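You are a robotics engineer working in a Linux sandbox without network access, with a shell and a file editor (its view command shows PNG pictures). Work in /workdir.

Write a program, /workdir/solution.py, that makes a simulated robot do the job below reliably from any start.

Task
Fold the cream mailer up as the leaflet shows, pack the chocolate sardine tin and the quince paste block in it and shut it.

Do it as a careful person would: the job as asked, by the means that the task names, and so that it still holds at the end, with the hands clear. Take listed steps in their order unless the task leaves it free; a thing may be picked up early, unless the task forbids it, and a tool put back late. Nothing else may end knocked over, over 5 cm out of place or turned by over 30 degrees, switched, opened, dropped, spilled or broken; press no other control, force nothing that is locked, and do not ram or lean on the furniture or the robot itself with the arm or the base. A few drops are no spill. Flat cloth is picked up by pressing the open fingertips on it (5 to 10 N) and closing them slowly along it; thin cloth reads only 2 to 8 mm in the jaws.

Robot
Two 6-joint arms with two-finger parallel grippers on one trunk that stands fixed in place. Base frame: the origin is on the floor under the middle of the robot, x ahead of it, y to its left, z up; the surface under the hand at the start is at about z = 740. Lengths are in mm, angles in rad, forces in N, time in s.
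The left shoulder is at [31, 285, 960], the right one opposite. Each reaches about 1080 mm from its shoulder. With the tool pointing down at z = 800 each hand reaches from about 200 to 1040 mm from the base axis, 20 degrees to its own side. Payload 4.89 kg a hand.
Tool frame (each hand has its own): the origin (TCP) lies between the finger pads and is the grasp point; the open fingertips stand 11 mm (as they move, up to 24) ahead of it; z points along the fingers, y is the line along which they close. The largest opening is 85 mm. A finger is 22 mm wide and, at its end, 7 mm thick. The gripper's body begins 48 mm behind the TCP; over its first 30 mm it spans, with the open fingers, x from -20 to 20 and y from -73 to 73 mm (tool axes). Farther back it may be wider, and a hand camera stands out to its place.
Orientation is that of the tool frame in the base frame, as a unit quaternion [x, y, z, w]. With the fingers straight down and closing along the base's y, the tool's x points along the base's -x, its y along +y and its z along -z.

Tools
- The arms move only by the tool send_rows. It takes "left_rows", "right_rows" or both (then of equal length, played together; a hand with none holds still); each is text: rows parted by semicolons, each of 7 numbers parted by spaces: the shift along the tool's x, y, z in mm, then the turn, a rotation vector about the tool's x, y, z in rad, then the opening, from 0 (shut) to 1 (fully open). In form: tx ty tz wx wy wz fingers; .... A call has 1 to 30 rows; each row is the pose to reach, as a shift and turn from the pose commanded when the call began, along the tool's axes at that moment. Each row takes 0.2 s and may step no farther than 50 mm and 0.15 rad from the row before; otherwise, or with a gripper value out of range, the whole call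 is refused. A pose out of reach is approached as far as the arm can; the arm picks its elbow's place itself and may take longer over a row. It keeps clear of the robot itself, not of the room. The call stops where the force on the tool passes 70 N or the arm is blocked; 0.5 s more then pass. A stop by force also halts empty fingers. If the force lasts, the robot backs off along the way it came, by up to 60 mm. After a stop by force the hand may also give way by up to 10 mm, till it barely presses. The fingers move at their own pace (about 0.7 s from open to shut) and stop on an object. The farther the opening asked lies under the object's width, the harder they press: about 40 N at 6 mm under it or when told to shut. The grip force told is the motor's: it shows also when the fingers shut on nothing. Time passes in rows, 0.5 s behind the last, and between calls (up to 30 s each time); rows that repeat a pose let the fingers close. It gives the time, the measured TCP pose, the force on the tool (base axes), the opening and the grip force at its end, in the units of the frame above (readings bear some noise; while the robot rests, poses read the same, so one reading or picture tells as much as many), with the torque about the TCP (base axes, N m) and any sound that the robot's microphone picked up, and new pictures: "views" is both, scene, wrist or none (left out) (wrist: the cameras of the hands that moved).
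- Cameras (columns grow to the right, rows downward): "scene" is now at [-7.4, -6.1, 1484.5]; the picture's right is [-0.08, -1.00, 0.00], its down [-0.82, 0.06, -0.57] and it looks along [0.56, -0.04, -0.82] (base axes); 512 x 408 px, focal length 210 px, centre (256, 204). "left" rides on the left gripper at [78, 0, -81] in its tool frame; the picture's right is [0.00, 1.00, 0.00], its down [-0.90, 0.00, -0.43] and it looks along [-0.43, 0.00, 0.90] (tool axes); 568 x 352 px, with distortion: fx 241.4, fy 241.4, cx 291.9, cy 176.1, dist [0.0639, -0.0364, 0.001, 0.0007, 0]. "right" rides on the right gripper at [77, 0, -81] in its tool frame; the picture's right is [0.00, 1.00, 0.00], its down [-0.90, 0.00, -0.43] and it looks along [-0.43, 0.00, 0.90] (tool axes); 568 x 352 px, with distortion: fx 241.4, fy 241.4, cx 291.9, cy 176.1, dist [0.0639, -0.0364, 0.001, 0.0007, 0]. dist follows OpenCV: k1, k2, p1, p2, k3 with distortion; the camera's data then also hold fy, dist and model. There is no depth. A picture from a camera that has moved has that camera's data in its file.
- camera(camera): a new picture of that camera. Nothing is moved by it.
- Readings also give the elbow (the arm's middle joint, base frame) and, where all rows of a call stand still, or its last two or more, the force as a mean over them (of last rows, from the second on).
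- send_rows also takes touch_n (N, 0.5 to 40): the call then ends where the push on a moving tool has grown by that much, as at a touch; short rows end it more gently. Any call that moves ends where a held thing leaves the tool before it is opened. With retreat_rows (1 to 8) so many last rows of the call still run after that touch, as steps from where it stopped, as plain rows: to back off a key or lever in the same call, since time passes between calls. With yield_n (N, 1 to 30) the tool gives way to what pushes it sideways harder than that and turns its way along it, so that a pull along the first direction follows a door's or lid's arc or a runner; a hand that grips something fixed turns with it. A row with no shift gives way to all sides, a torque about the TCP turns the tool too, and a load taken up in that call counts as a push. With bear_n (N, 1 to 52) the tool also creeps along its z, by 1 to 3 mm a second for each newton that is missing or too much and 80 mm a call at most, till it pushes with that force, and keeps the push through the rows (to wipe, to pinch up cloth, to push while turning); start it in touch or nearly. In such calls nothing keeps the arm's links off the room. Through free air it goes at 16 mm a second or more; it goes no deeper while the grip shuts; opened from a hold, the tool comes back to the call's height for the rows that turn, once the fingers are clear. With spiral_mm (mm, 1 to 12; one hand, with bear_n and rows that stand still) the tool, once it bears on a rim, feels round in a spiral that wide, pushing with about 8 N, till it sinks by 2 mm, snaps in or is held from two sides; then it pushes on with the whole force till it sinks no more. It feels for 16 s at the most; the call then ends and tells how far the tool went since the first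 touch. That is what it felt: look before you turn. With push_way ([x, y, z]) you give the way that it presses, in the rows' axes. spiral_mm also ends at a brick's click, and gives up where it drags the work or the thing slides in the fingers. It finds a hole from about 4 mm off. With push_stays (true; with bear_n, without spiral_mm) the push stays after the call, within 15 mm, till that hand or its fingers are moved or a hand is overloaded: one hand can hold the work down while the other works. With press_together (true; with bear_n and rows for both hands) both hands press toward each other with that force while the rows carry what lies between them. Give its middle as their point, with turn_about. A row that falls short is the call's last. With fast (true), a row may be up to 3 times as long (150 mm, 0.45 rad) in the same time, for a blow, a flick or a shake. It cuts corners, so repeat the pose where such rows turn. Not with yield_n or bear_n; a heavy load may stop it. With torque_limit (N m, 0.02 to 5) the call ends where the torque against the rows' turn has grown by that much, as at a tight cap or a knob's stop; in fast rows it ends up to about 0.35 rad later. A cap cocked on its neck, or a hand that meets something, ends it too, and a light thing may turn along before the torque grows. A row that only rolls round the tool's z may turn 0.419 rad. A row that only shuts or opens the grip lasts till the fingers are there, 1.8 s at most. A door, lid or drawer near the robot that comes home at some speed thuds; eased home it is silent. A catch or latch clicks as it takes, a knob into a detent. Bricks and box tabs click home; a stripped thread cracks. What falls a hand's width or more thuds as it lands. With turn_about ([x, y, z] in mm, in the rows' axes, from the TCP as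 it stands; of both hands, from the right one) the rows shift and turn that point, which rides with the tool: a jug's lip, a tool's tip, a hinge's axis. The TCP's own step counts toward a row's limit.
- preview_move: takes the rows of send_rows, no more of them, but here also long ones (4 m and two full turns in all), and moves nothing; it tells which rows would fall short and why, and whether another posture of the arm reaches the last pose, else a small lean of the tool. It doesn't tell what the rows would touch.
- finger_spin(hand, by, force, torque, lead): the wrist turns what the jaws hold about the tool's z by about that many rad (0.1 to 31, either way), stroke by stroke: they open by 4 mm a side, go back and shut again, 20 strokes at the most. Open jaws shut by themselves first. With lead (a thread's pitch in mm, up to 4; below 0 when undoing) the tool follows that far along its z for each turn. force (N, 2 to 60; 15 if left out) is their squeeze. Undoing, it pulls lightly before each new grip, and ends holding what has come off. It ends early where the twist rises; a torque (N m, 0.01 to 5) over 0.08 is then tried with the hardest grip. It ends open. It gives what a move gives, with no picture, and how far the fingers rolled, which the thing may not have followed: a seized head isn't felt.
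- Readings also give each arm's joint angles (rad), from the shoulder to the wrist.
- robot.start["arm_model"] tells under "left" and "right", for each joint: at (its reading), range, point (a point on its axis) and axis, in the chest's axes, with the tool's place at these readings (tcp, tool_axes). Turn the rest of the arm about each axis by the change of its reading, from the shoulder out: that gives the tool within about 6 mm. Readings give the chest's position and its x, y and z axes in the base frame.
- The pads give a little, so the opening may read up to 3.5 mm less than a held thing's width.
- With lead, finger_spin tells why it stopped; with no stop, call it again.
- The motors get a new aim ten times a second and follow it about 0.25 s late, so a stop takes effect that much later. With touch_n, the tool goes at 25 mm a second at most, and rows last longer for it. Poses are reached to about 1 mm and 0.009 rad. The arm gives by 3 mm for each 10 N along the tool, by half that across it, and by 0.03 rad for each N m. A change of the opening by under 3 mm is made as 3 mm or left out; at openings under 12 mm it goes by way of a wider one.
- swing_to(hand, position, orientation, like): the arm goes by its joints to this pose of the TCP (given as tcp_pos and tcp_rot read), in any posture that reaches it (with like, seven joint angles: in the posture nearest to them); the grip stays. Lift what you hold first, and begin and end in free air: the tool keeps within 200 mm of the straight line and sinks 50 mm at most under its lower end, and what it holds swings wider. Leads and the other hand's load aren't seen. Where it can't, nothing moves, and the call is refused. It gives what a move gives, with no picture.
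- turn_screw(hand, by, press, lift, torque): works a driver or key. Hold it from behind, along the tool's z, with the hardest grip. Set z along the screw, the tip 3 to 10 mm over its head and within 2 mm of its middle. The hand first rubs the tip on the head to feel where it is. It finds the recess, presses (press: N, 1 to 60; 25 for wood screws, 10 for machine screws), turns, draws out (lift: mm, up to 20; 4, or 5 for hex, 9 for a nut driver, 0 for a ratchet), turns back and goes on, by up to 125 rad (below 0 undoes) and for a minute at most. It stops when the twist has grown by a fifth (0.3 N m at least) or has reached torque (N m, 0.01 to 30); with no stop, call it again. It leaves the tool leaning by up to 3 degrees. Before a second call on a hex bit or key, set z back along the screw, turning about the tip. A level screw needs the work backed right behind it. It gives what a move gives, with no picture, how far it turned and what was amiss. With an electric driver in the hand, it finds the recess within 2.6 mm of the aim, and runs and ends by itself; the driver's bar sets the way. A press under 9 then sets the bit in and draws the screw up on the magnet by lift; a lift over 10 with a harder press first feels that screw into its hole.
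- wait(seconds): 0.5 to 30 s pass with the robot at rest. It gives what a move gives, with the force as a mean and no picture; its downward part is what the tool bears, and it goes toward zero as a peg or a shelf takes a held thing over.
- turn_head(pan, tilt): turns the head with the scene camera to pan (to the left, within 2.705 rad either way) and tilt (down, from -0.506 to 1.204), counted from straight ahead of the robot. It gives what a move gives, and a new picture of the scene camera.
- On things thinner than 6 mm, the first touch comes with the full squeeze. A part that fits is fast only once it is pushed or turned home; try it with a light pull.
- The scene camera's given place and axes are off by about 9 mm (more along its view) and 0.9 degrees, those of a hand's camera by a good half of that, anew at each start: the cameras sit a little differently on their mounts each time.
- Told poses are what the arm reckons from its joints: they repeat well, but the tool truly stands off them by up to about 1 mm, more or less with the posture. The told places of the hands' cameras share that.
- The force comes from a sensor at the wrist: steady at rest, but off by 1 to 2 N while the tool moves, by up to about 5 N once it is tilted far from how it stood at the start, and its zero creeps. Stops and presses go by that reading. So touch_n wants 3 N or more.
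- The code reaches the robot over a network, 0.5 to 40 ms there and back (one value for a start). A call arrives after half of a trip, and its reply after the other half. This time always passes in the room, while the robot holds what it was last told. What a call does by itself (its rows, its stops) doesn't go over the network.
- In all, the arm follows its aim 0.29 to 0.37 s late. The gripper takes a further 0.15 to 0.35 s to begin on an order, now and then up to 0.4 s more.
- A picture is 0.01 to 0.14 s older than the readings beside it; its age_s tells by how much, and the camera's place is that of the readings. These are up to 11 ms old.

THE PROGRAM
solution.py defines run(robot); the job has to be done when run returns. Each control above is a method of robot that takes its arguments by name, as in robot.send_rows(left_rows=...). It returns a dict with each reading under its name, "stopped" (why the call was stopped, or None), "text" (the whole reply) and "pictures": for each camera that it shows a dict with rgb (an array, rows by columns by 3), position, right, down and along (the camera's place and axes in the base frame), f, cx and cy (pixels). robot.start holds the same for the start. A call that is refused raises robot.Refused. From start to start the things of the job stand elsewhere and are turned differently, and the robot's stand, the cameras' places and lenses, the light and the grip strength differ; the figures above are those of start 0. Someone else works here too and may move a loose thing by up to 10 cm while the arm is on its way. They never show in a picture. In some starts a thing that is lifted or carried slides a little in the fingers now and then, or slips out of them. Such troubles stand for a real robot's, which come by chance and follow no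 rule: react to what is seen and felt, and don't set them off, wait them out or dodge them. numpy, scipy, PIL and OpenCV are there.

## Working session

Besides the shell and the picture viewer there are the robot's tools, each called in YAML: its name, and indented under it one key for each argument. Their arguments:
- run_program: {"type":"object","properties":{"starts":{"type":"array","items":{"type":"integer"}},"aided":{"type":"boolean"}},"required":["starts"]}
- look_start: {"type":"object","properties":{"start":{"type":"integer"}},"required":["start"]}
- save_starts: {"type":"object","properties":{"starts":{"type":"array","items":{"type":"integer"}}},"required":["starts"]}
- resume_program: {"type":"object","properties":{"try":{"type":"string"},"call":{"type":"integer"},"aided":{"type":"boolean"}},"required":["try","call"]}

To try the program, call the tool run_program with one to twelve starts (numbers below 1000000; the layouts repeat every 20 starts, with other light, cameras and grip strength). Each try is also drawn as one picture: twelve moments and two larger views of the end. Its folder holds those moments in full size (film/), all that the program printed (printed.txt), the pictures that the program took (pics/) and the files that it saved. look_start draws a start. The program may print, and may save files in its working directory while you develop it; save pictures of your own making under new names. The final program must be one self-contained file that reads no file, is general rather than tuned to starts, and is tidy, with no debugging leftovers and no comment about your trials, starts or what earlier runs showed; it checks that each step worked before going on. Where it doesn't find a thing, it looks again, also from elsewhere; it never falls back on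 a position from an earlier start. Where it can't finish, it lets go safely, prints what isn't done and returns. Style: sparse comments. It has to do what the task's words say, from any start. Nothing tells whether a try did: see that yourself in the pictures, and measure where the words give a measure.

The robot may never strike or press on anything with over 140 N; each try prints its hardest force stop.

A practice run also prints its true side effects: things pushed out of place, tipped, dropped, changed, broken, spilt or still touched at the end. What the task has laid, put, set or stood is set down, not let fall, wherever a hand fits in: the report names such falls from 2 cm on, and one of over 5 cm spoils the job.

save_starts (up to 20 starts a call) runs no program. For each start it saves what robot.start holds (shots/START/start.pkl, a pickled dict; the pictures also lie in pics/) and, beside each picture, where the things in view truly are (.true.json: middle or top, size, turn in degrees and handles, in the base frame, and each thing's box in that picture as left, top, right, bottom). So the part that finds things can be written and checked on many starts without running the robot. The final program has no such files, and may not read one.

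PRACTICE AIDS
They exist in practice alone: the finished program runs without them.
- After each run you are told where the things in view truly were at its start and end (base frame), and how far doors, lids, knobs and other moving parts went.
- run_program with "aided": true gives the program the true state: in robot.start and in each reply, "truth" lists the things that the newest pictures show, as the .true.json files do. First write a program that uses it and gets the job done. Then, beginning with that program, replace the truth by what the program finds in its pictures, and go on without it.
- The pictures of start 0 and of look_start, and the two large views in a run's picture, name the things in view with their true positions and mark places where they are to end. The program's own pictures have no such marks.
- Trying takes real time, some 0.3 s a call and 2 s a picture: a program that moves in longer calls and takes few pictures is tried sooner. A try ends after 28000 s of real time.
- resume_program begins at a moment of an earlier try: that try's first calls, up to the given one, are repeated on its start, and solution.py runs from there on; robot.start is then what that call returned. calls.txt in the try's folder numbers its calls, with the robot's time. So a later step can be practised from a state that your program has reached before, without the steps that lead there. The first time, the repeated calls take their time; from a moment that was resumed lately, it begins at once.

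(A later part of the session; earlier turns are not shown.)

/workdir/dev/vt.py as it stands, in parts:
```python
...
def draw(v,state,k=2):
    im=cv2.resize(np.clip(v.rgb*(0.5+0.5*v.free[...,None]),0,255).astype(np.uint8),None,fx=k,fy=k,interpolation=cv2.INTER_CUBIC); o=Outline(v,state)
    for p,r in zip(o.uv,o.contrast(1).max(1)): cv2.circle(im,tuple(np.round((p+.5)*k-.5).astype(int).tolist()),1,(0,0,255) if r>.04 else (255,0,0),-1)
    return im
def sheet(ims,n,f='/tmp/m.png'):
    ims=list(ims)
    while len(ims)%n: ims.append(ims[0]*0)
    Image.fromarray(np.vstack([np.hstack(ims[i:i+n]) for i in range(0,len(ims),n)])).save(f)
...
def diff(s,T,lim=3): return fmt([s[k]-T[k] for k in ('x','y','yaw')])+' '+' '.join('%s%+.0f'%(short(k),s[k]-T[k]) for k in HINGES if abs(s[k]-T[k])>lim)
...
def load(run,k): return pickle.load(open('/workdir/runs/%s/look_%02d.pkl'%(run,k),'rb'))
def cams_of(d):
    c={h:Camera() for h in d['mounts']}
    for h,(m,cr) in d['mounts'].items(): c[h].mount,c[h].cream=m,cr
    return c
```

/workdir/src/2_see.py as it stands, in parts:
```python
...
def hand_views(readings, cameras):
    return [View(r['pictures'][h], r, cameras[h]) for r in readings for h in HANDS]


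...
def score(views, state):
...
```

run_program:
  starts: [208,209,210,211,214,216]
  aided: true

```text
start 208: the program ran to its end; ended at 228 s after 108 calls; force stops 0; side effects: none; picture: runs/060_start208/film.png
truly, at the start (base frame, mm): cream mailer middle [511.0, 194.0, 741.0], turned -106.0 degrees; chocolate sardine tin middle [453.0, -214.0, 758.0], turned 117.0 degrees; cream mailer inside top [515.0, 193.0, 743.0], turned -106.0 degrees; quince paste block middle [534.0, -166.0, 758.0], turned 124.0 degrees; order board middle [493.0, -190.0, 744.0], turned 121.0 degrees; cream mailer left outer wall middle [546.0, 318.0, 741.0], turned to -0.0 degrees (shut 90.0, open 0.0); cream mailer left wall top middle [556.0, 354.0, 741.0], turned to 0.0 degrees (shut 90.0, open 0.0); cream mailer left back ear middle [631.0, 282.0, 741.0], turned to 0.0 degrees (shut 90.0, open 0.0); cream mailer left inner wall middle [566.0, 390.0, 741.0], turned to 0.0 degrees (shut 90.0, open 0.0); cream mailer left front ear middle [454.0, 331.0, 741.0], turned to -0.0 degrees (shut 90.0, open 0.0); cream mailer right inner wall middle [457.0, -1.0, 741.0], turned to 0.0 degrees (shut 90.0, open 0.0); cream mailer back wall middle [602.0, 169.0, 741.0], turned to -0.0 degrees (shut 90.0, open 0.0); cream mailer front wall middle [422.0, 219.0, 741.0], turned to 0.0 degrees (shut 90.0, open 0.0); cream mailer right wall top middle [467.0, 34.0, 741.0], turned to 0.0 degrees (shut 90.0, open 0.0); cream mailer right back ear middle [569.0, 57.0, 741.0], turned to 0.0 degrees (shut 90.0, open 0.0); cream mailer left lid wing middle [719.0, 248.0, 741.0], turned to 0.0 degrees (shut 90.0, open 0.0)
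truly, at the end (base frame, mm): cream mailer middle [413.0, 193.0, 741.0], turned -90.0 degrees; chocolate sardine tin middle [453.0, -214.0, 758.0], turned 117.0 degrees; cream mailer inside top [417.0, 193.0, 743.0], turned -90.0 degrees; quince paste block middle [534.0, -166.0, 758.0], turned 124.0 degrees; cream mailer left front ear middle [349.0, 309.0, 774.0], turned to -0.9 degrees (shut 90.0, open 0.0); cream mailer right front ear middle [351.0, 77.0, 774.0], turned to -0.9 degrees (shut 90.0, open 0.0); cream mailer left outer wall middle [412.0, 321.0, 742.0], turned to 0.0 degrees (shut 90.0, open 0.0); cream mailer left wall top middle [412.0, 359.0, 742.0], turned to -0.0 degrees (shut 90.0, open 0.0); cream mailer right outer wall middle [414.0, 65.0, 742.0], turned to 0.0 degrees (shut 90.0, open 0.0); cream mailer right wall top middle [415.0, 28.0, 742.0], turned to 0.0 degrees (shut 90.0, open 0.0); cream mailer front wall middle [351.0, 193.0, 775.0], turned to 83.6 degrees (shut 90.0, open 0.0); cream mailer left inner wall middle [412.0, 397.0, 742.0], turned to 0.0 degrees (shut 90.0, open 0.0); cream mailer right inner wall middle [415.0, -10.0, 742.0], turned to -0.0 degrees (shut 90.0, open 0.0); cream mailer left back ear middle [505.0, 311.0, 742.0], turned to 0.0 degrees (shut 90.0, open 0.0); cream mailer right back ear middle [506.0, 78.0, 742.0], turned to 0.0 degrees (shut 90.0, open 0.0); cream mailer back wall middle [507.0, 194.0, 742.0], turned to 0.0 degrees (shut 90.0, open 0.0)
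truly, parts that move: cream mailer left outer wall turns from 90 (shut) to 0 (open) degrees: -0 at the start, -0 to -0 on the way, 0 at the end; cream mailer left wall top turns from 90 (shut) to 0 (open) degrees: 0 at the start, 0 to 0 on the way, -0 at the end; cream mailer left back ear turns from 90 (shut) to 0 (open) degrees: 0 at the start, 0 to 0 on the way, 0 at the end; cream mailer left inner wall turns from 90 (shut) to 0 (open) degrees: 0 at the start, 0 to 0 on the way, 0 at the end; cream mailer left front ear turns from 90 (shut) to 0 (open) degrees: -0 at the start, -11 to -0 on the way, -0.9 at the end; cream mailer right inner wall turns from 90 (shut) to 0 (open) degrees: 0 at the start, 0 to 0 on the way, -0 at the end; cream mailer back wall turns from 90 (shut) to 0 (open) degrees: -0 at the start, -0 to -0 on the way, 0 at the end; cream mailer front wall turns from 90 (shut) to 0 (open) degrees: 0 at the start, 0 to 140.3 on the way, 83.6 at the end
L1 #3 11s survey [512 194 -15] edge 337/0.0 m[0.74]  err[0.4 0.2 0.3]
L3 #28 69s fold-front-wall m[0.70] front=48 err[0.4 0.3 0.3]front-33
L4 #48 109s fold-front-wall m[0.70]  err[-0.1 0.2 0.1]front-34
L5 #68 148s fold-front-wall m[0.69]  err[0.2 0.0 0.4]front-33
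L6 #88 188s fold-front-wall m[0.70]  err[0.0 0.0 0.2]front-33
L7 #108 228s fold-front-wall m[0.70]  err[0.3 0.0 0.4]front-34
#108 failed: it did not work in five goes
Not done: fold the front wall; fold the back wall; fold the right ears in; fold the left ears in; set the walls upright; roll the left wall over; roll the right wall over; pack the quince paste block; pack the chocolate sardine tin; fold the right wing; fold the left wing; fold the tuck; shut the lid. (it did not work in five goes)
real 427

start 209: the program ran to its end; ended at 618 s after 235 calls; force stops 0; side effects: none; picture: runs/060_start209/film.png
truly, at the start (base frame, mm): cream mailer middle [478.0, 121.0, 741.0], turned -73.0 degrees; chocolate sardine tin middle [481.0, -267.0, 758.0], turned 157.0 degrees; cream mailer inside top [481.0, 122.0, 743.0], turned -73.0 degrees; quince paste block middle [511.0, -178.0, 758.0], turned 164.0 degrees; order board middle [496.0, -223.0, 744.0], turned 161.0 degrees; cream mailer right inner wall middle [537.0, -74.0, 741.0], turned to 0.0 degrees (shut 90.0, open 0.0); cream mailer lid middle [655.0, 175.0, 741.0], turned to -0.0 degrees (shut 90.0, open 0.0); cream mailer left lid wing middle [624.0, 278.0, 741.0], turned to 0.0 degrees (shut 90.0, open 0.0); cream mailer back wall middle [567.0, 148.0, 741.0], turned to -0.0 degrees (shut 90.0, open 0.0); cream mailer left back ear middle [532.0, 259.0, 741.0], turned to 0.0 degrees (shut 90.0, open 0.0); cream mailer tuck flap middle [739.0, 200.0, 741.0], turned to -0.0 degrees (shut 90.0, open 0.0); cream mailer right wall top middle [526.0, -38.0, 741.0], turned to 0.0 degrees (shut 90.0, open 0.0); cream mailer right lid wing middle [687.0, 72.0, 741.0], turned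 to 0.0 degrees (shut 90.0, open 0.0); cream mailer left outer wall middle [440.0, 243.0, 741.0], turned to -0.0 degrees (shut 90.0, open 0.0); cream mailer right back ear middle [600.0, 36.0, 741.0], turned to 0.0 degrees (shut 90.0, open 0.0); cream mailer left wall top middle [429.0, 279.0, 741.0], turned to 0.0 degrees (shut 90.0, open 0.0)
truly, at the end (base frame, mm): cream mailer right wall top middle [411.0, 85.0, 810.0], turned to 93.2 degrees (shut 90.0, open 0.0); cream mailer left wall top middle [410.0, 265.0, 810.0], turned to 93.5 degrees (shut 90.0, open 0.0); cream mailer right lid wing middle [412.0, 95.0, 782.0], turned to 93.2 degrees (shut 90.0, open 0.0); cream mailer left lid wing middle [412.0, 256.0, 782.0], turned to 92.0 degrees (shut 90.0, open 0.0); cream mailer right outer wall middle [411.0, 82.0, 776.0], turned to 89.6 degrees (shut 90.0, open 0.0); cream mailer left outer wall middle [410.0, 269.0, 776.0], turned to 89.6 degrees (shut 90.0, open 0.0); cream mailer right inner wall middle [411.0, 89.0, 776.0], turned to 86.2 degrees (shut 90.0, open 0.0); cream mailer lid middle [411.0, 175.0, 808.0], turned to 91.3 degrees (shut 90.0, open 0.0); cream mailer left inner wall middle [410.0, 262.0, 776.0], turned to 85.9 degrees (shut 90.0, open 0.0); cream mailer front wall middle [351.0, 175.0, 776.0], turned to 89.4 degrees (shut 90.0, open 0.0); cream mailer tuck flap middle [354.0, 175.0, 775.0], turned to 88.3 degrees (shut 90.0, open 0.0); cream mailer back wall middle [469.0, 176.0, 776.0], turned to 90.9 degrees (shut 90.0, open 0.0); order board middle [496.0, -223.0, 744.0], turned 161.0 degrees
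truly, parts that move: cream mailer right inner wall turns from 90 (shut) to 0 (open) degrees: 0 at the start, 0 to 107.1 on the way, 86.2 at the end; cream mailer lid turns from 90 (shut) to 0 (open) degrees: -0 at the start, -70.2 to 91.4 on the way, 91.3 at the end; cream mailer left lid wing turns from 90 (shut) to 0 (open) degrees: 0 at the start, 0 to 158.1 on the way, 92 at the end; cream mailer back wall turns from 90 (shut) to 0 (open) degrees: -0 at the start, -0 to 159.6 on the way, 90.9 at the end; cream mailer left back ear turns from 90 (shut) to 0 (open) degrees: 0 at the start, -72.8 to 151.6 on the way, 89.5 at the end; cream mailer tuck flap turns from 90 (shut) to 0 (open) degrees: -0 at the start, -0.2 to 114.1 on the way, 88.3 at the end; cream mailer right wall top turns from 90 (shut) to 0 (open) degrees: 0 at the start, 0 to 99.6 on the way, 93.2 at the end; cream mailer right lid wing turns from 90 (shut) to 0 (open) degrees: 0 at the start, 0 to 160.1 on the way, 93.2 at the end
L1 #3 11s survey [477 121 17] edge 332/-0.5 m[0.77]  err[-0.5 0.8 -0.3]
L3 #19 52s lay-card-at m[0.77]  err[-0.4 0.7 -0.0]
L16 #235 618s shut-lid m[0.65] lid=91 tuck=72 err[-0.6 0.6 -0.1]tuck-17
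real 1262

start 210: the program ran to its end; ended at 585 s after 230 calls; force stops 0; side effects: none; picture: runs/060_start210/film.png
truly, at the start (base frame, mm): cream mailer middle [426.0, 219.0, 741.0], turned -70.0 degrees; chocolate sardine tin middle [570.0, -73.0, 758.0], turned 35.0 degrees; cream mailer inside top [430.0, 220.0, 743.0], turned -70.0 degrees; quince paste block middle [630.0, -145.0, 758.0], turned 42.0 degrees; order board middle [600.0, -109.0, 744.0], turned 39.0 degrees; cream mailer left lid wing middle [565.0, 383.0, 741.0], turned to 0.0 degrees (shut 90.0, open 0.0); cream mailer left back ear middle [474.0, 360.0, 741.0], turned to 0.0 degrees (shut 90.0, open 0.0); cream mailer lid middle [601.0, 281.0, 741.0], turned to -0.0 degrees (shut 90.0, open 0.0); cream mailer tuck flap middle [684.0, 311.0, 741.0], turned to -0.0 degrees (shut 90.0, open 0.0); cream mailer back wall middle [515.0, 250.0, 741.0], turned to -0.0 degrees (shut 90.0, open 0.0); cream mailer left outer wall middle [384.0, 340.0, 741.0], turned to -0.0 degrees (shut 90.0, open 0.0); cream mailer right inner wall middle [494.0, 28.0, 741.0], turned to 0.0 degrees (shut 90.0, open 0.0); cream mailer left wall top middle [371.0, 375.0, 741.0], turned to 0.0 degrees (shut 90.0, open 0.0); cream mailer left inner wall middle [358.0, 411.0, 741.0], turned to 0.0 degrees (shut 90.0, open 0.0); cream mailer right wall top middle [482.0, 63.0, 741.0], turned to 0.0 degrees (shut 90.0, open 0.0); leaflet middle [865.0, 282.0, 873.0], turned -90.0 degrees
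truly, at the end (base frame, mm): cream mailer right wall top middle [388.0, 135.0, 810.0], turned to 92.8 degrees (shut 90.0, open 0.0); cream mailer left wall top middle [375.0, 314.0, 810.0], turned to 93.3 degrees (shut 90.0, open 0.0); cream mailer right lid wing middle [389.0, 144.0, 782.0], turned to 92.1 degrees (shut 90.0, open 0.0); cream mailer left lid wing middle [377.0, 305.0, 783.0], turned to 92.9 degrees (shut 90.0, open 0.0); cream mailer right outer wall middle [389.0, 131.0, 776.0], turned to 89.6 degrees (shut 90.0, open 0.0); cream mailer left outer wall middle [375.0, 318.0, 776.0], turned to 89.6 degrees (shut 90.0, open 0.0); cream mailer right inner wall middle [388.0, 138.0, 776.0], turned to 86.6 degrees (shut 90.0, open 0.0); cream mailer left inner wall middle [375.0, 311.0, 776.0], turned to 86.1 degrees (shut 90.0, open 0.0); cream mailer lid middle [382.0, 224.0, 808.0], turned to 91.2 degrees (shut 90.0, open 0.0); cream mailer front wall middle [322.0, 220.0, 776.0], turned to 89.3 degrees (shut 90.0, open 0.0); cream mailer tuck flap middle [325.0, 220.0, 775.0], turned to 88.4 degrees (shut 90.0, open 0.0); cream mailer back wall middle [440.0, 229.0, 776.0], turned to 91.1 degrees (shut 90.0, open 0.0); order board middle [600.0, -109.0, 744.0], turned 39.0 degrees
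truly, parts that move: cream mailer left lid wing turns from 90 (shut) to 0 (open) degrees: 0 at the start, 0 to 159.5 on the way, 92.9 at the end; cream mailer left back ear turns from 90 (shut) to 0 (open) degrees: 0 at the start, -72.9 to 151.5 on the way, 89.5 at the end; cream mailer lid turns from 90 (shut) to 0 (open) degrees: -0 at the start, -70.2 to 91.2 on the way, 91.2 at the end; cream mailer tuck flap turns from 90 (shut) to 0 (open) degrees: -0 at the start, -0.1 to 113.8 on the way, 88.4 at the end; cream mailer back wall turns from 90 (shut) to 0 (open) degrees: -0 at the start, -0 to 159.6 on the way, 91.1 at the end; cream mailer left outer wall turns from 90 (shut) to 0 (open) degrees: -0 at the start, -0 to 90.4 on the way, 89.6 at the end; cream mailer right inner wall turns from 90 (shut) to 0 (open) degrees: 0 at the start, 0 to 114.9 on the way, 86.6 at the end; cream mailer left wall top turns from 90 (shut) to 0 (open) degrees: 0 at the start, 0 to 99.5 on the way, 93.3 at the end
L1 #3 11s survey [427 219 20] edge 286/-0.5 m[0.76]  err[0.6 0.1 -0.1]
real 1278

start 211: the program ran to its end; ended at 595 s after 228 calls; force stops 0; side effects: none; picture: runs/060_start211/film.png
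truly, at the start (base frame, mm): cream mailer middle [551.0, 276.0, 741.0], turned -64.0 degrees; chocolate sardine tin middle [683.0, -162.0, 758.0], turned -130.0 degrees; cream mailer inside top [555.0, 278.0, 743.0], turned -64.0 degrees; quince paste block middle [607.0, -106.0, 758.0], turned -123.0 degrees; cream mailer left outer wall middle [495.0, 391.0, 741.0], turned to -0.0 degrees (shut 90.0, open 0.0); cream mailer left wall top middle [479.0, 425.0, 741.0], turned to 0.0 degrees (shut 90.0, open 0.0); cream mailer left back ear middle [583.0, 421.0, 741.0], turned to 0.0 degrees (shut 90.0, open 0.0); cream mailer left front ear middle [417.0, 340.0, 741.0], turned to -0.0 degrees (shut 90.0, open 0.0); cream mailer back wall middle [635.0, 317.0, 741.0], turned to -0.0 degrees (shut 90.0, open 0.0); cream mailer left inner wall middle [462.0, 459.0, 741.0], turned to 0.0 degrees (shut 90.0, open 0.0); cream mailer front wall middle [467.0, 235.0, 741.0], turned to 0.0 degrees (shut 90.0, open 0.0); cream mailer left lid wing middle [671.0, 454.0, 741.0], turned to 0.0 degrees (shut 90.0, open 0.0); cream mailer lid middle [718.0, 357.0, 741.0], turned to -0.0 degrees (shut 90.0, open 0.0); cream mailer right outer wall middle [607.0, 161.0, 741.0], turned to -0.0 degrees (shut 90.0, open 0.0); cream mailer right back ear middle [685.0, 212.0, 741.0], turned to 0.0 degrees (shut 90.0, open 0.0); order board middle [645.0, -134.0, 744.0], turned -126.0 degrees
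truly, at the end (base frame, mm): cream mailer left wall top middle [453.0, 371.0, 810.0], turned to 93.4 degrees (shut 90.0, open 0.0); cream mailer right wall top middle [459.0, 191.0, 810.0], turned to 93.1 degrees (shut 90.0, open 0.0); cream mailer left lid wing middle [455.0, 362.0, 783.0], turned to 93.4 degrees (shut 90.0, open 0.0); cream mailer right lid wing middle [460.0, 201.0, 782.0], turned to 93.1 degrees (shut 90.0, open 0.0); cream mailer left outer wall middle [453.0, 375.0, 776.0], turned to 89.6 degrees (shut 90.0, open 0.0); cream mailer right outer wall middle [459.0, 188.0, 776.0], turned to 89.6 degrees (shut 90.0, open 0.0); cream mailer left inner wall middle [453.0, 368.0, 776.0], turned to 86.0 degrees (shut 90.0, open 0.0); cream mailer lid middle [457.0, 281.0, 808.0], turned to 91.2 degrees (shut 90.0, open 0.0); cream mailer right inner wall middle [459.0, 195.0, 776.0], turned to 86.3 degrees (shut 90.0, open 0.0); cream mailer front wall middle [397.0, 279.0, 776.0], turned to 89.3 degrees (shut 90.0, open 0.0); cream mailer tuck flap middle [400.0, 279.0, 775.0], turned to 88.4 degrees (shut 90.0, open 0.0); cream mailer back wall middle [515.0, 283.0, 776.0], turned to 91.1 degrees (shut 90.0, open 0.0)
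truly, parts that move: cream mailer left outer wall turns from 90 (shut) to 0 (open) degrees: -0 at the start, -0 to 90.4 on the way, 89.6 at the end; cream mailer left wall top turns from 90 (shut) to 0 (open) degrees: 0 at the start, 0 to 99.2 on the way, 93.4 at the end; cream mailer left back ear turns from 90 (shut) to 0 (open) degrees: 0 at the start, -73.3 to 154 on the way, 89.5 at the end; cream mailer left front ear turns from 90 (shut) to 0 (open) degrees: -0 at the start, -8.7 to 158.6 on the way, 89.7 at the end; cream mailer back wall turns from 90 (shut) to 0 (open) degrees: -0 at the start, -0 to 159.7 on the way, 91.1 at the end; cream mailer left inner wall turns from 90 (shut) to 0 (open) degrees: 0 at the start, 0 to 107 on the way, 86 at the end; cream mailer front wall turns from 90 (shut) to 0 (open) degrees: 0 at the start, 0 to 139.2 on the way, 89.3 at the end; cream mailer left lid wing turns from 90 (shut) to 0 (open) degrees: 0 at the start, 0 to 160.5 on the way, 93.4 at the end
L1 #3 11s survey [551 277 26] edge 386/0.0 m[0.76]  err[0.2 0.8 0.1]
L15 #228 595s shut-lid m[0.63] lid=92 tuck=75 err[-0.8 -0.2 0.3]tuck-14
real 1224

start 214: the program ran to its end; ended at 584 s after 224 calls; force stops 0; side effects: none; picture: runs/060_start214/film.png
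truly, at the start (base frame, mm): cream mailer middle [460.0, 131.0, 741.0], turned -75.0 degrees; chocolate sardine tin middle [601.0, -249.0, 758.0], turned -117.0 degrees; cream mailer inside top [464.0, 132.0, 743.0], turned -75.0 degrees; quince paste block middle [514.0, -213.0, 758.0], turned -110.0 degrees; cream mailer left lid wing middle [613.0, 282.0, 741.0], turned to 0.0 degrees (shut 90.0, open 0.0); cream mailer tuck flap middle [725.0, 200.0, 741.0], turned to -0.0 degrees (shut 90.0, open 0.0); leaflet middle [867.0, 178.0, 873.0], turned -90.0 degrees; cream mailer lid middle [640.0, 178.0, 741.0], turned to -0.0 degrees (shut 90.0, open 0.0); cream mailer left back ear middle [520.0, 267.0, 741.0], turned to 0.0 degrees (shut 90.0, open 0.0); cream mailer back wall middle [551.0, 155.0, 741.0], turned to -0.0 degrees (shut 90.0, open 0.0); order board middle [557.0, -231.0, 744.0], turned -113.0 degrees; cream mailer right lid wing middle [667.0, 74.0, 741.0], turned to 0.0 degrees (shut 90.0, open 0.0); cream mailer left outer wall middle [428.0, 255.0, 741.0], turned to -0.0 degrees (shut 90.0, open 0.0); cream mailer left wall top middle [418.0, 292.0, 741.0], turned to 0.0 degrees (shut 90.0, open 0.0); cream mailer right back ear middle [579.0, 42.0, 741.0], turned to 0.0 degrees (shut 90.0, open 0.0); cream mailer left inner wall middle [409.0, 328.0, 741.0], turned to 0.0 degrees (shut 90.0, open 0.0)
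truly, at the end (base frame, mm): cream mailer left wall top middle [383.0, 250.0, 810.0], turned to 93.8 degrees (shut 90.0, open 0.0); cream mailer right wall top middle [385.0, 70.0, 810.0], turned to 93.3 degrees (shut 90.0, open 0.0); cream mailer left lid wing middle [385.0, 241.0, 783.0], turned to 93.1 degrees (shut 90.0, open 0.0); cream mailer right lid wing middle [386.0, 80.0, 782.0], turned to 92.8 degrees (shut 90.0, open 0.0); cream mailer left outer wall middle [383.0, 254.0, 776.0], turned to 89.6 degrees (shut 90.0, open 0.0); cream mailer right outer wall middle [385.0, 67.0, 776.0], turned to 89.6 degrees (shut 90.0, open 0.0); cream mailer left inner wall middle [383.0, 247.0, 776.0], turned to 85.6 degrees (shut 90.0, open 0.0); cream mailer right inner wall middle [385.0, 74.0, 776.0], turned to 86.1 degrees (shut 90.0, open 0.0); cream mailer lid middle [385.0, 160.0, 808.0], turned to 91.2 degrees (shut 90.0, open 0.0); cream mailer front wall middle [325.0, 160.0, 776.0], turned to 89.3 degrees (shut 90.0, open 0.0); cream mailer tuck flap middle [328.0, 160.0, 775.0], turned to 88.4 degrees (shut 90.0, open 0.0); cream mailer back wall middle [443.0, 161.0, 776.0], turned to 91.0 degrees (shut 90.0, open 0.0); order board middle [557.0, -231.0, 744.0], turned -113.0 degrees
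truly, parts that move: cream mailer left lid wing turns from 90 (shut) to 0 (open) degrees: 0 at the start, 0 to 160.1 on the way, 93.1 at the end; cream mailer tuck flap turns from 90 (shut) to 0 (open) degrees: -0 at the start, -0.1 to 113.5 on the way, 88.4 at the end; cream mailer lid turns from 90 (shut) to 0 (open) degrees: -0 at the start, -69.8 to 91.2 on the way, 91.2 at the end; cream mailer left back ear turns from 90 (shut) to 0 (open) degrees: 0 at the start, -72.9 to 152.2 on the way, 89.5 at the end; cream mailer back wall turns from 90 (shut) to 0 (open) degrees: -0 at the start, -0 to 159.6 on the way, 91 at the end; cream mailer right lid wing turns from 90 (shut) to 0 (open) degrees: 0 at the start, 0 to 159.4 on the way, 92.8 at the end; cream mailer left outer wall turns from 90 (shut) to 0 (open) degrees: -0 at the start, -0 to 90.4 on the way, 89.6 at the end; cream mailer left wall top turns from 90 (shut) to 0 (open) degrees: 0 at the start, 0 to 99.2 on the way, 93.8 at the end
L1 #3 11s survey [460 131 15] edge 283/0.0 m[0.76]  err[-0.2 0.2 -0.0]
L15 #224 584s shut-lid m[0.67] lid=92 tuck=80 err[0.1 -0.5 0.1]tuck-9
real 1222

start 216: the program ran to its end; ended at 598 s after 231 calls; force stops 0; side effects: none; picture: runs/060_start216/film.png
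truly, at the start (base frame, mm): cream mailer middle [489.0, 164.0, 741.0], turned -102.0 degrees; chocolate sardine tin middle [605.0, -160.0, 758.0], turned -88.0 degrees; cream mailer inside top [493.0, 163.0, 743.0], turned -102.0 degrees; quince paste block middle [512.0, -169.0, 758.0], turned -81.0 degrees; cream mailer left inner wall middle [531.0, 362.0, 741.0], turned to 0.0 degrees (shut 90.0, open 0.0); cream mailer left wall top middle [524.0, 326.0, 741.0], turned to 0.0 degrees (shut 90.0, open 0.0); cream mailer left outer wall middle [516.0, 289.0, 741.0], turned to -0.0 degrees (shut 90.0, open 0.0); cream mailer left back ear middle [603.0, 258.0, 741.0], turned to 0.0 degrees (shut 90.0, open 0.0); cream mailer left lid wing middle [693.0, 230.0, 741.0], turned to 0.0 degrees (shut 90.0, open 0.0); cream mailer left front ear middle [423.0, 297.0, 741.0], turned to -0.0 degrees (shut 90.0, open 0.0); order board middle [558.0, -165.0, 744.0], turned -84.0 degrees; cream mailer back wall middle [581.0, 144.0, 741.0], turned to -0.0 degrees (shut 90.0, open 0.0); cream mailer lid middle [670.0, 125.0, 741.0], turned to -0.0 degrees (shut 90.0, open 0.0); cream mailer front wall middle [398.0, 183.0, 741.0], turned to 0.0 degrees (shut 90.0, open 0.0); leaflet middle [918.0, 238.0, 873.0], turned -90.0 degrees; cream mailer right lid wing middle [648.0, 20.0, 741.0], turned to 0.0 degrees (shut 90.0, open 0.0)
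truly, at the end (base frame, mm): cream mailer left wall top middle [406.0, 283.0, 810.0], turned to 93.7 degrees (shut 90.0, open 0.0); cream mailer right wall top middle [416.0, 103.0, 810.0], turned to 94.2 degrees (shut 90.0, open 0.0); cream mailer left lid wing middle [408.0, 273.0, 783.0], turned to 93.4 degrees (shut 90.0, open 0.0); cream mailer right lid wing middle [417.0, 112.0, 782.0], turned to 92.8 degrees (shut 90.0, open 0.0); cream mailer left outer wall middle [406.0, 286.0, 776.0], turned to 89.6 degrees (shut 90.0, open 0.0); cream mailer right outer wall middle [416.0, 100.0, 776.0], turned to 89.6 degrees (shut 90.0, open 0.0); cream mailer left inner wall middle [406.0, 279.0, 776.0], turned to 85.6 degrees (shut 90.0, open 0.0); cream mailer right inner wall middle [415.0, 107.0, 776.0], turned to 85.2 degrees (shut 90.0, open 0.0); cream mailer lid middle [411.0, 193.0, 808.0], turned to 91.5 degrees (shut 90.0, open 0.0); cream mailer front wall middle [352.0, 190.0, 776.0], turned to 89.5 degrees (shut 90.0, open 0.0); cream mailer tuck flap middle [355.0, 190.0, 775.0], turned to 88.1 degrees (shut 90.0, open 0.0); cream mailer back wall middle [469.0, 196.0, 776.0], turned to 90.8 degrees (shut 90.0, open 0.0); order board middle [558.0, -165.0, 744.0], turned -84.0 degrees
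truly, parts that move: cream mailer left inner wall turns from 90 (shut) to 0 (open) degrees: 0 at the start, 0 to 102.5 on the way, 85.6 at the end; cream mailer left wall top turns from 90 (shut) to 0 (open) degrees: 0 at the start, 0 to 99.3 on the way, 93.7 at the end; cream mailer left outer wall turns from 90 (shut) to 0 (open) degrees: -0 at the start, -0 to 90.4 on the way, 89.6 at the end; cream mailer left back ear turns from 90 (shut) to 0 (open) degrees: 0 at the start, -73 to 154 on the way, 89.5 at the end; cream mailer left lid wing turns from 90 (shut) to 0 (open) degrees: 0 at the start, 0 to 160.4 on the way, 93.4 at the end; cream mailer left front ear turns from 90 (shut) to 0 (open) degrees: -0 at the start, -7.8 to 157.9 on the way, 89.7 at the end; cream mailer back wall turns from 90 (shut) to 0 (open) degrees: -0 at the start, -0 to 159.6 on the way, 90.8 at the end; cream mailer lid turns from 90 (shut) to 0 (open) degrees: -0 at the start, -69.2 to 91.5 on the way, 91.5 at the end
L1 #3 11s survey [488 164 -12] edge 335/0.0 m[0.75]  err[-0.7 0.2 0.0]
L15 #231 598s shut-lid m[0.58] lid=92 tuck=40 err[-0.8 0.0 0.4]tuck-48
real 1246
```

```bash
cd /workdir
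cat > /tmp/v.py <<'E'
exec(open('/workdir/dev/vt.py').read())
d=load('060_start208',3); cams=cams_of(d); V=hand_views([d['r']],cams); T=d['truth']; S=d['rig']['state']
print(diff(S,T), cams['left'].cream, cams['right'].cream)
for a in range(36,105,6): print(a, '%.1f'%score(V,{**T,'front':a}), end='; ')
ims=[draw(v,T,1) for v in V]+[cv2.cvtColor((v.card*255).astype(np.uint8),cv2.COLOR_GRAY2RGB) for v in V]
sheet(ims,2)
E
python3 /tmp/v.py
```

```text
[0.4 0.3 0.3] front-33 [1.0467529 1.        0.9017354] [1.0227916 1.        0.9339473]
36 1682.4; 42 1697.2; 48 1704.9; 54 1699.9; 60 1672.5; 66 1661.3; 72 1647.5; 78 1680.1; 84 1657.1; 90 1590.5; 96 1589.0; 102 1580.5; 
```

View /tmp/m.png

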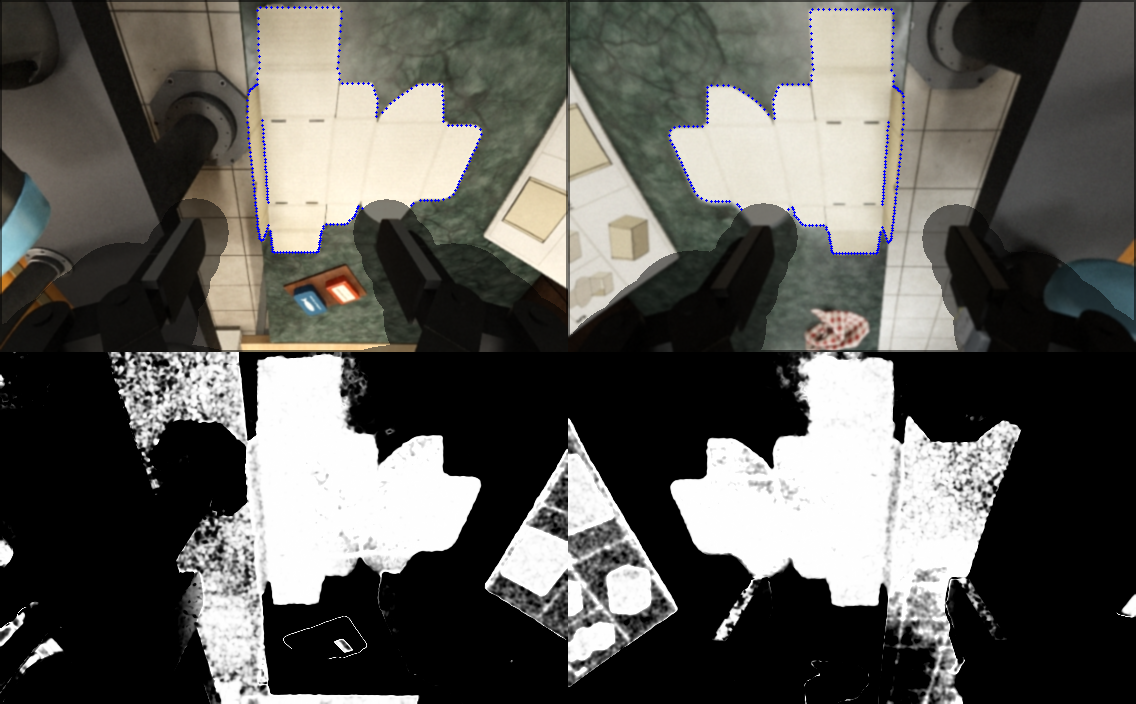

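```bash
cd /workdir && ls && wc -l src/*.py && cat mk.sh && cat src/1_rig.py
```

```text
dev
dump.py
dump2.py
lg.py
mk.sh
mont.py
nt.sh
pics
runs
shots
solution.py
src
start0
  156 src/1_rig.py
  370 src/2_see.py
  710 src/3_job.py
 1236 total
#!/bin/bash
cat "$@" > /workdir/solution.py
"""Folds the mailer from its flat blank, packs the quince block and the tin, and shuts the lid.

Card frame: origin on the table under the middle of the box's floor, x toward the lid, y to the left.
Lengths are in mm and angles in degrees; a crease's angle is 0 where the card lies flat.
"""
import contextlib
import re
from functools import partial

import cv2
import numpy as np
from scipy.optimize import least_squares
from scipy.spatial.distance import cdist
from scipy.spatial.transform import Rotation as Rot

TABLE = 740
SIDE = {'left': 1, 'right': -1}
HANDS = tuple(SIDE)
X, Y, Z = np.eye(3)
rad = np.radians


class Failed(Exception):
    pass


def unit(v):
    return np.asarray(v, float) / np.linalg.norm(v)


def ramp(v, a, b):
    return float(np.clip((v - a) / (b - a), 0, 1))


def turn(axis, angle):
    return cv2.Rodrigues(unit(axis) * rad(angle))[0]


# ---------------------------------------------------------------- moving

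def hand(lean_x, lean_y, camera=180):
    """Fingers down, the wrist leaning toward +x and +y, the hand's camera at that bearing."""
    down = turn(Z, camera) @ np.diag([1., -1, -1])
    lean = np.hypot(lean_x, lean_y)
    return turn([-lean_y, lean_x, 0], lean) @ down if lean else down


def tip_ahead(g):
    return 11 + 0.92 * (np.sqrt(57.15 ** 2 - (42.5 * g - 4.9) ** 2) - 43)


def rotation(a, b):
    return Rot.from_matrix(a[1].T @ b[1]).as_rotvec()


def rows_needed(a, b, step):
    height = a[0][2] + a[1][2, 2] * tip_ahead(a[2]) - TABLE
    sinking = (a[0][2] - b[0][2]) / max(11, height - 95)
    return int(max(np.linalg.norm(b[0] - a[0]) / step, np.linalg.norm(rotation(a, b)) / 0.14, sinking) - 1e-6) + 1


def between(a, b, k):
    return a[0] + (b[0] - a[0]) * k, a[1] @ Rot.from_rotvec(rotation(a, b) * k).as_matrix(), a[2] + (b[2] - a[2]) * k


def row_text(start, pose):
    return ' '.join('%.4f' % v for v in (*(pose[0] - start[0]) @ start[1], *rotation(start, pose), pose[2]))


def gripping(pose, g):
    return pose[0], pose[1], g


class Rig:
    """The robot and what it knows. A pose is (TCP, tool axes, opening) in the base frame."""

    def __init__(self, robot):
        self.robot, self.r = robot, robot.start
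        self.cameras = {name: Camera() for name in ('scene', *HANDS)}
        self.state = {**dict.fromkeys(HINGES, 0), 'x': 500, 'y': 100, 'yaw': 0}
        self.edge = self.clutter = self.carried = None
        self.views, self.pile, self.latched = [], np.zeros(3), set()
        self.clicked, self.attempt = False, 0
        self.aim = {h: self.measured(h, min(self.r[h + '_opening'] / 85, 1)) for h in HANDS}

    def measured(self, h, g):
        return np.array(self.r[h + '_tcp_pos']), Rot.from_quat(self.r[h + '_tcp_rot']).as_matrix(), g

    def take_stock(self):
        """In free air a hand stands where it was sent, so its reading mends an aim that has gone astray."""
        for h, aim in self.aim.items():
            now = self.measured(h, aim[2])
            if np.linalg.norm(now[0] - aim[0]) > 2.5 or np.linalg.norm(rotation(aim, now)) > 0.025:
                self.aim[h] = now

    def frame(self):
        return np.array([self.state['x'], self.state['y'], TABLE]), turn(Z, self.state['yaw'])

    def at(self, tip, R, g=0):
        """The pose that puts the fingertips at this point of the card frame."""
        origin, M = self.frame()
        return origin + M @ (tip - R[:, 2] * tip_ahead(g)), M @ R, g

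    def on_card(self, point):
        origin, M = self.frame()
        return (point - origin) @ M

    def tip(self, h):
        p, R, g = self.measured(h, self.aim[h][2])
        return self.on_card(p + R[:, 2] * tip_ahead(g))

    def force(self, h):
        return np.array(self.r.get(h + '_mean force', self.r[h + '_contact_force'])) @ self.frame()[1]

    def view(self, name):
        return View(self.r['pictures'][name], self.r, self.cameras[name])

    def call(self, control, **arguments):
        try:
            self.r = getattr(self.robot, control)(**arguments)
        except self.robot.Refused as refusal:
            raise Failed(refusal)
        self.clicked |= 'click' in self.r['text']

    def wait(self, seconds):
        self.call('wait', seconds=seconds)

    def move(self, step=45, rest=0, views='none', touch=None, **paths):
        """Takes each hand through its poses, slowly where it sinks near the work. Tells whether a touch ended it."""
        paths = {h: [p] if isinstance(p, tuple) else p for h, p in paths.items()}
        rows, last = [], dict(self.aim)
        for i in range(max(map(len, paths.values()))):
            goal, n = {h: p[min(i, len(p) - 1)] for h, p in paths.items()}, 2
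            while n > 1:
                n = max(rows_needed(last[h], goal[h], step) for h in paths)
                last = {**last, **{h: between(last[h], goal[h], 1 / n) for h in paths}}
                rows.append(last)
        rows += [last] * rest
        while rows:
            n = next((i for i, row in enumerate(rows[:30]) if any(np.linalg.norm(rotation(self.aim[h], row[h])) > 2.6 for h in paths)), 30)
            texts = {h + '_rows': ';'.join(row_text(self.aim[h], row[h]) for row in rows[:n]) for h in paths}
            self.call('send_rows', views='none' if rows[n:] else views, **texts, **({'touch_n': touch} if touch else {}))
            self.aim.update(rows[:n][-1])
            stopped, short = self.r['stopped'] or '', 'out of reach' in self.r['text']
            if stopped or short:
                self.aim.update({h: self.measured(h, self.aim[h][2]) for h in (HANDS if stopped else paths)})
                slipped = 'left the tool' in stopped
                if slipped and not self.carried:
                    # Card sliding out from between the fingers is part of the folding.
                    remaining = rows[int(re.search(r'\d+', stopped)[0]):] or [last]
                    return self.move(step, 0, views, touch, **{h: [row[h] for row in remaining] for h in HANDS})
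                if short or slipped or not touch:
                    raise Failed(stopped or 'a pose is out of reach')
                return True
            rows = rows[n:]
        return False
```

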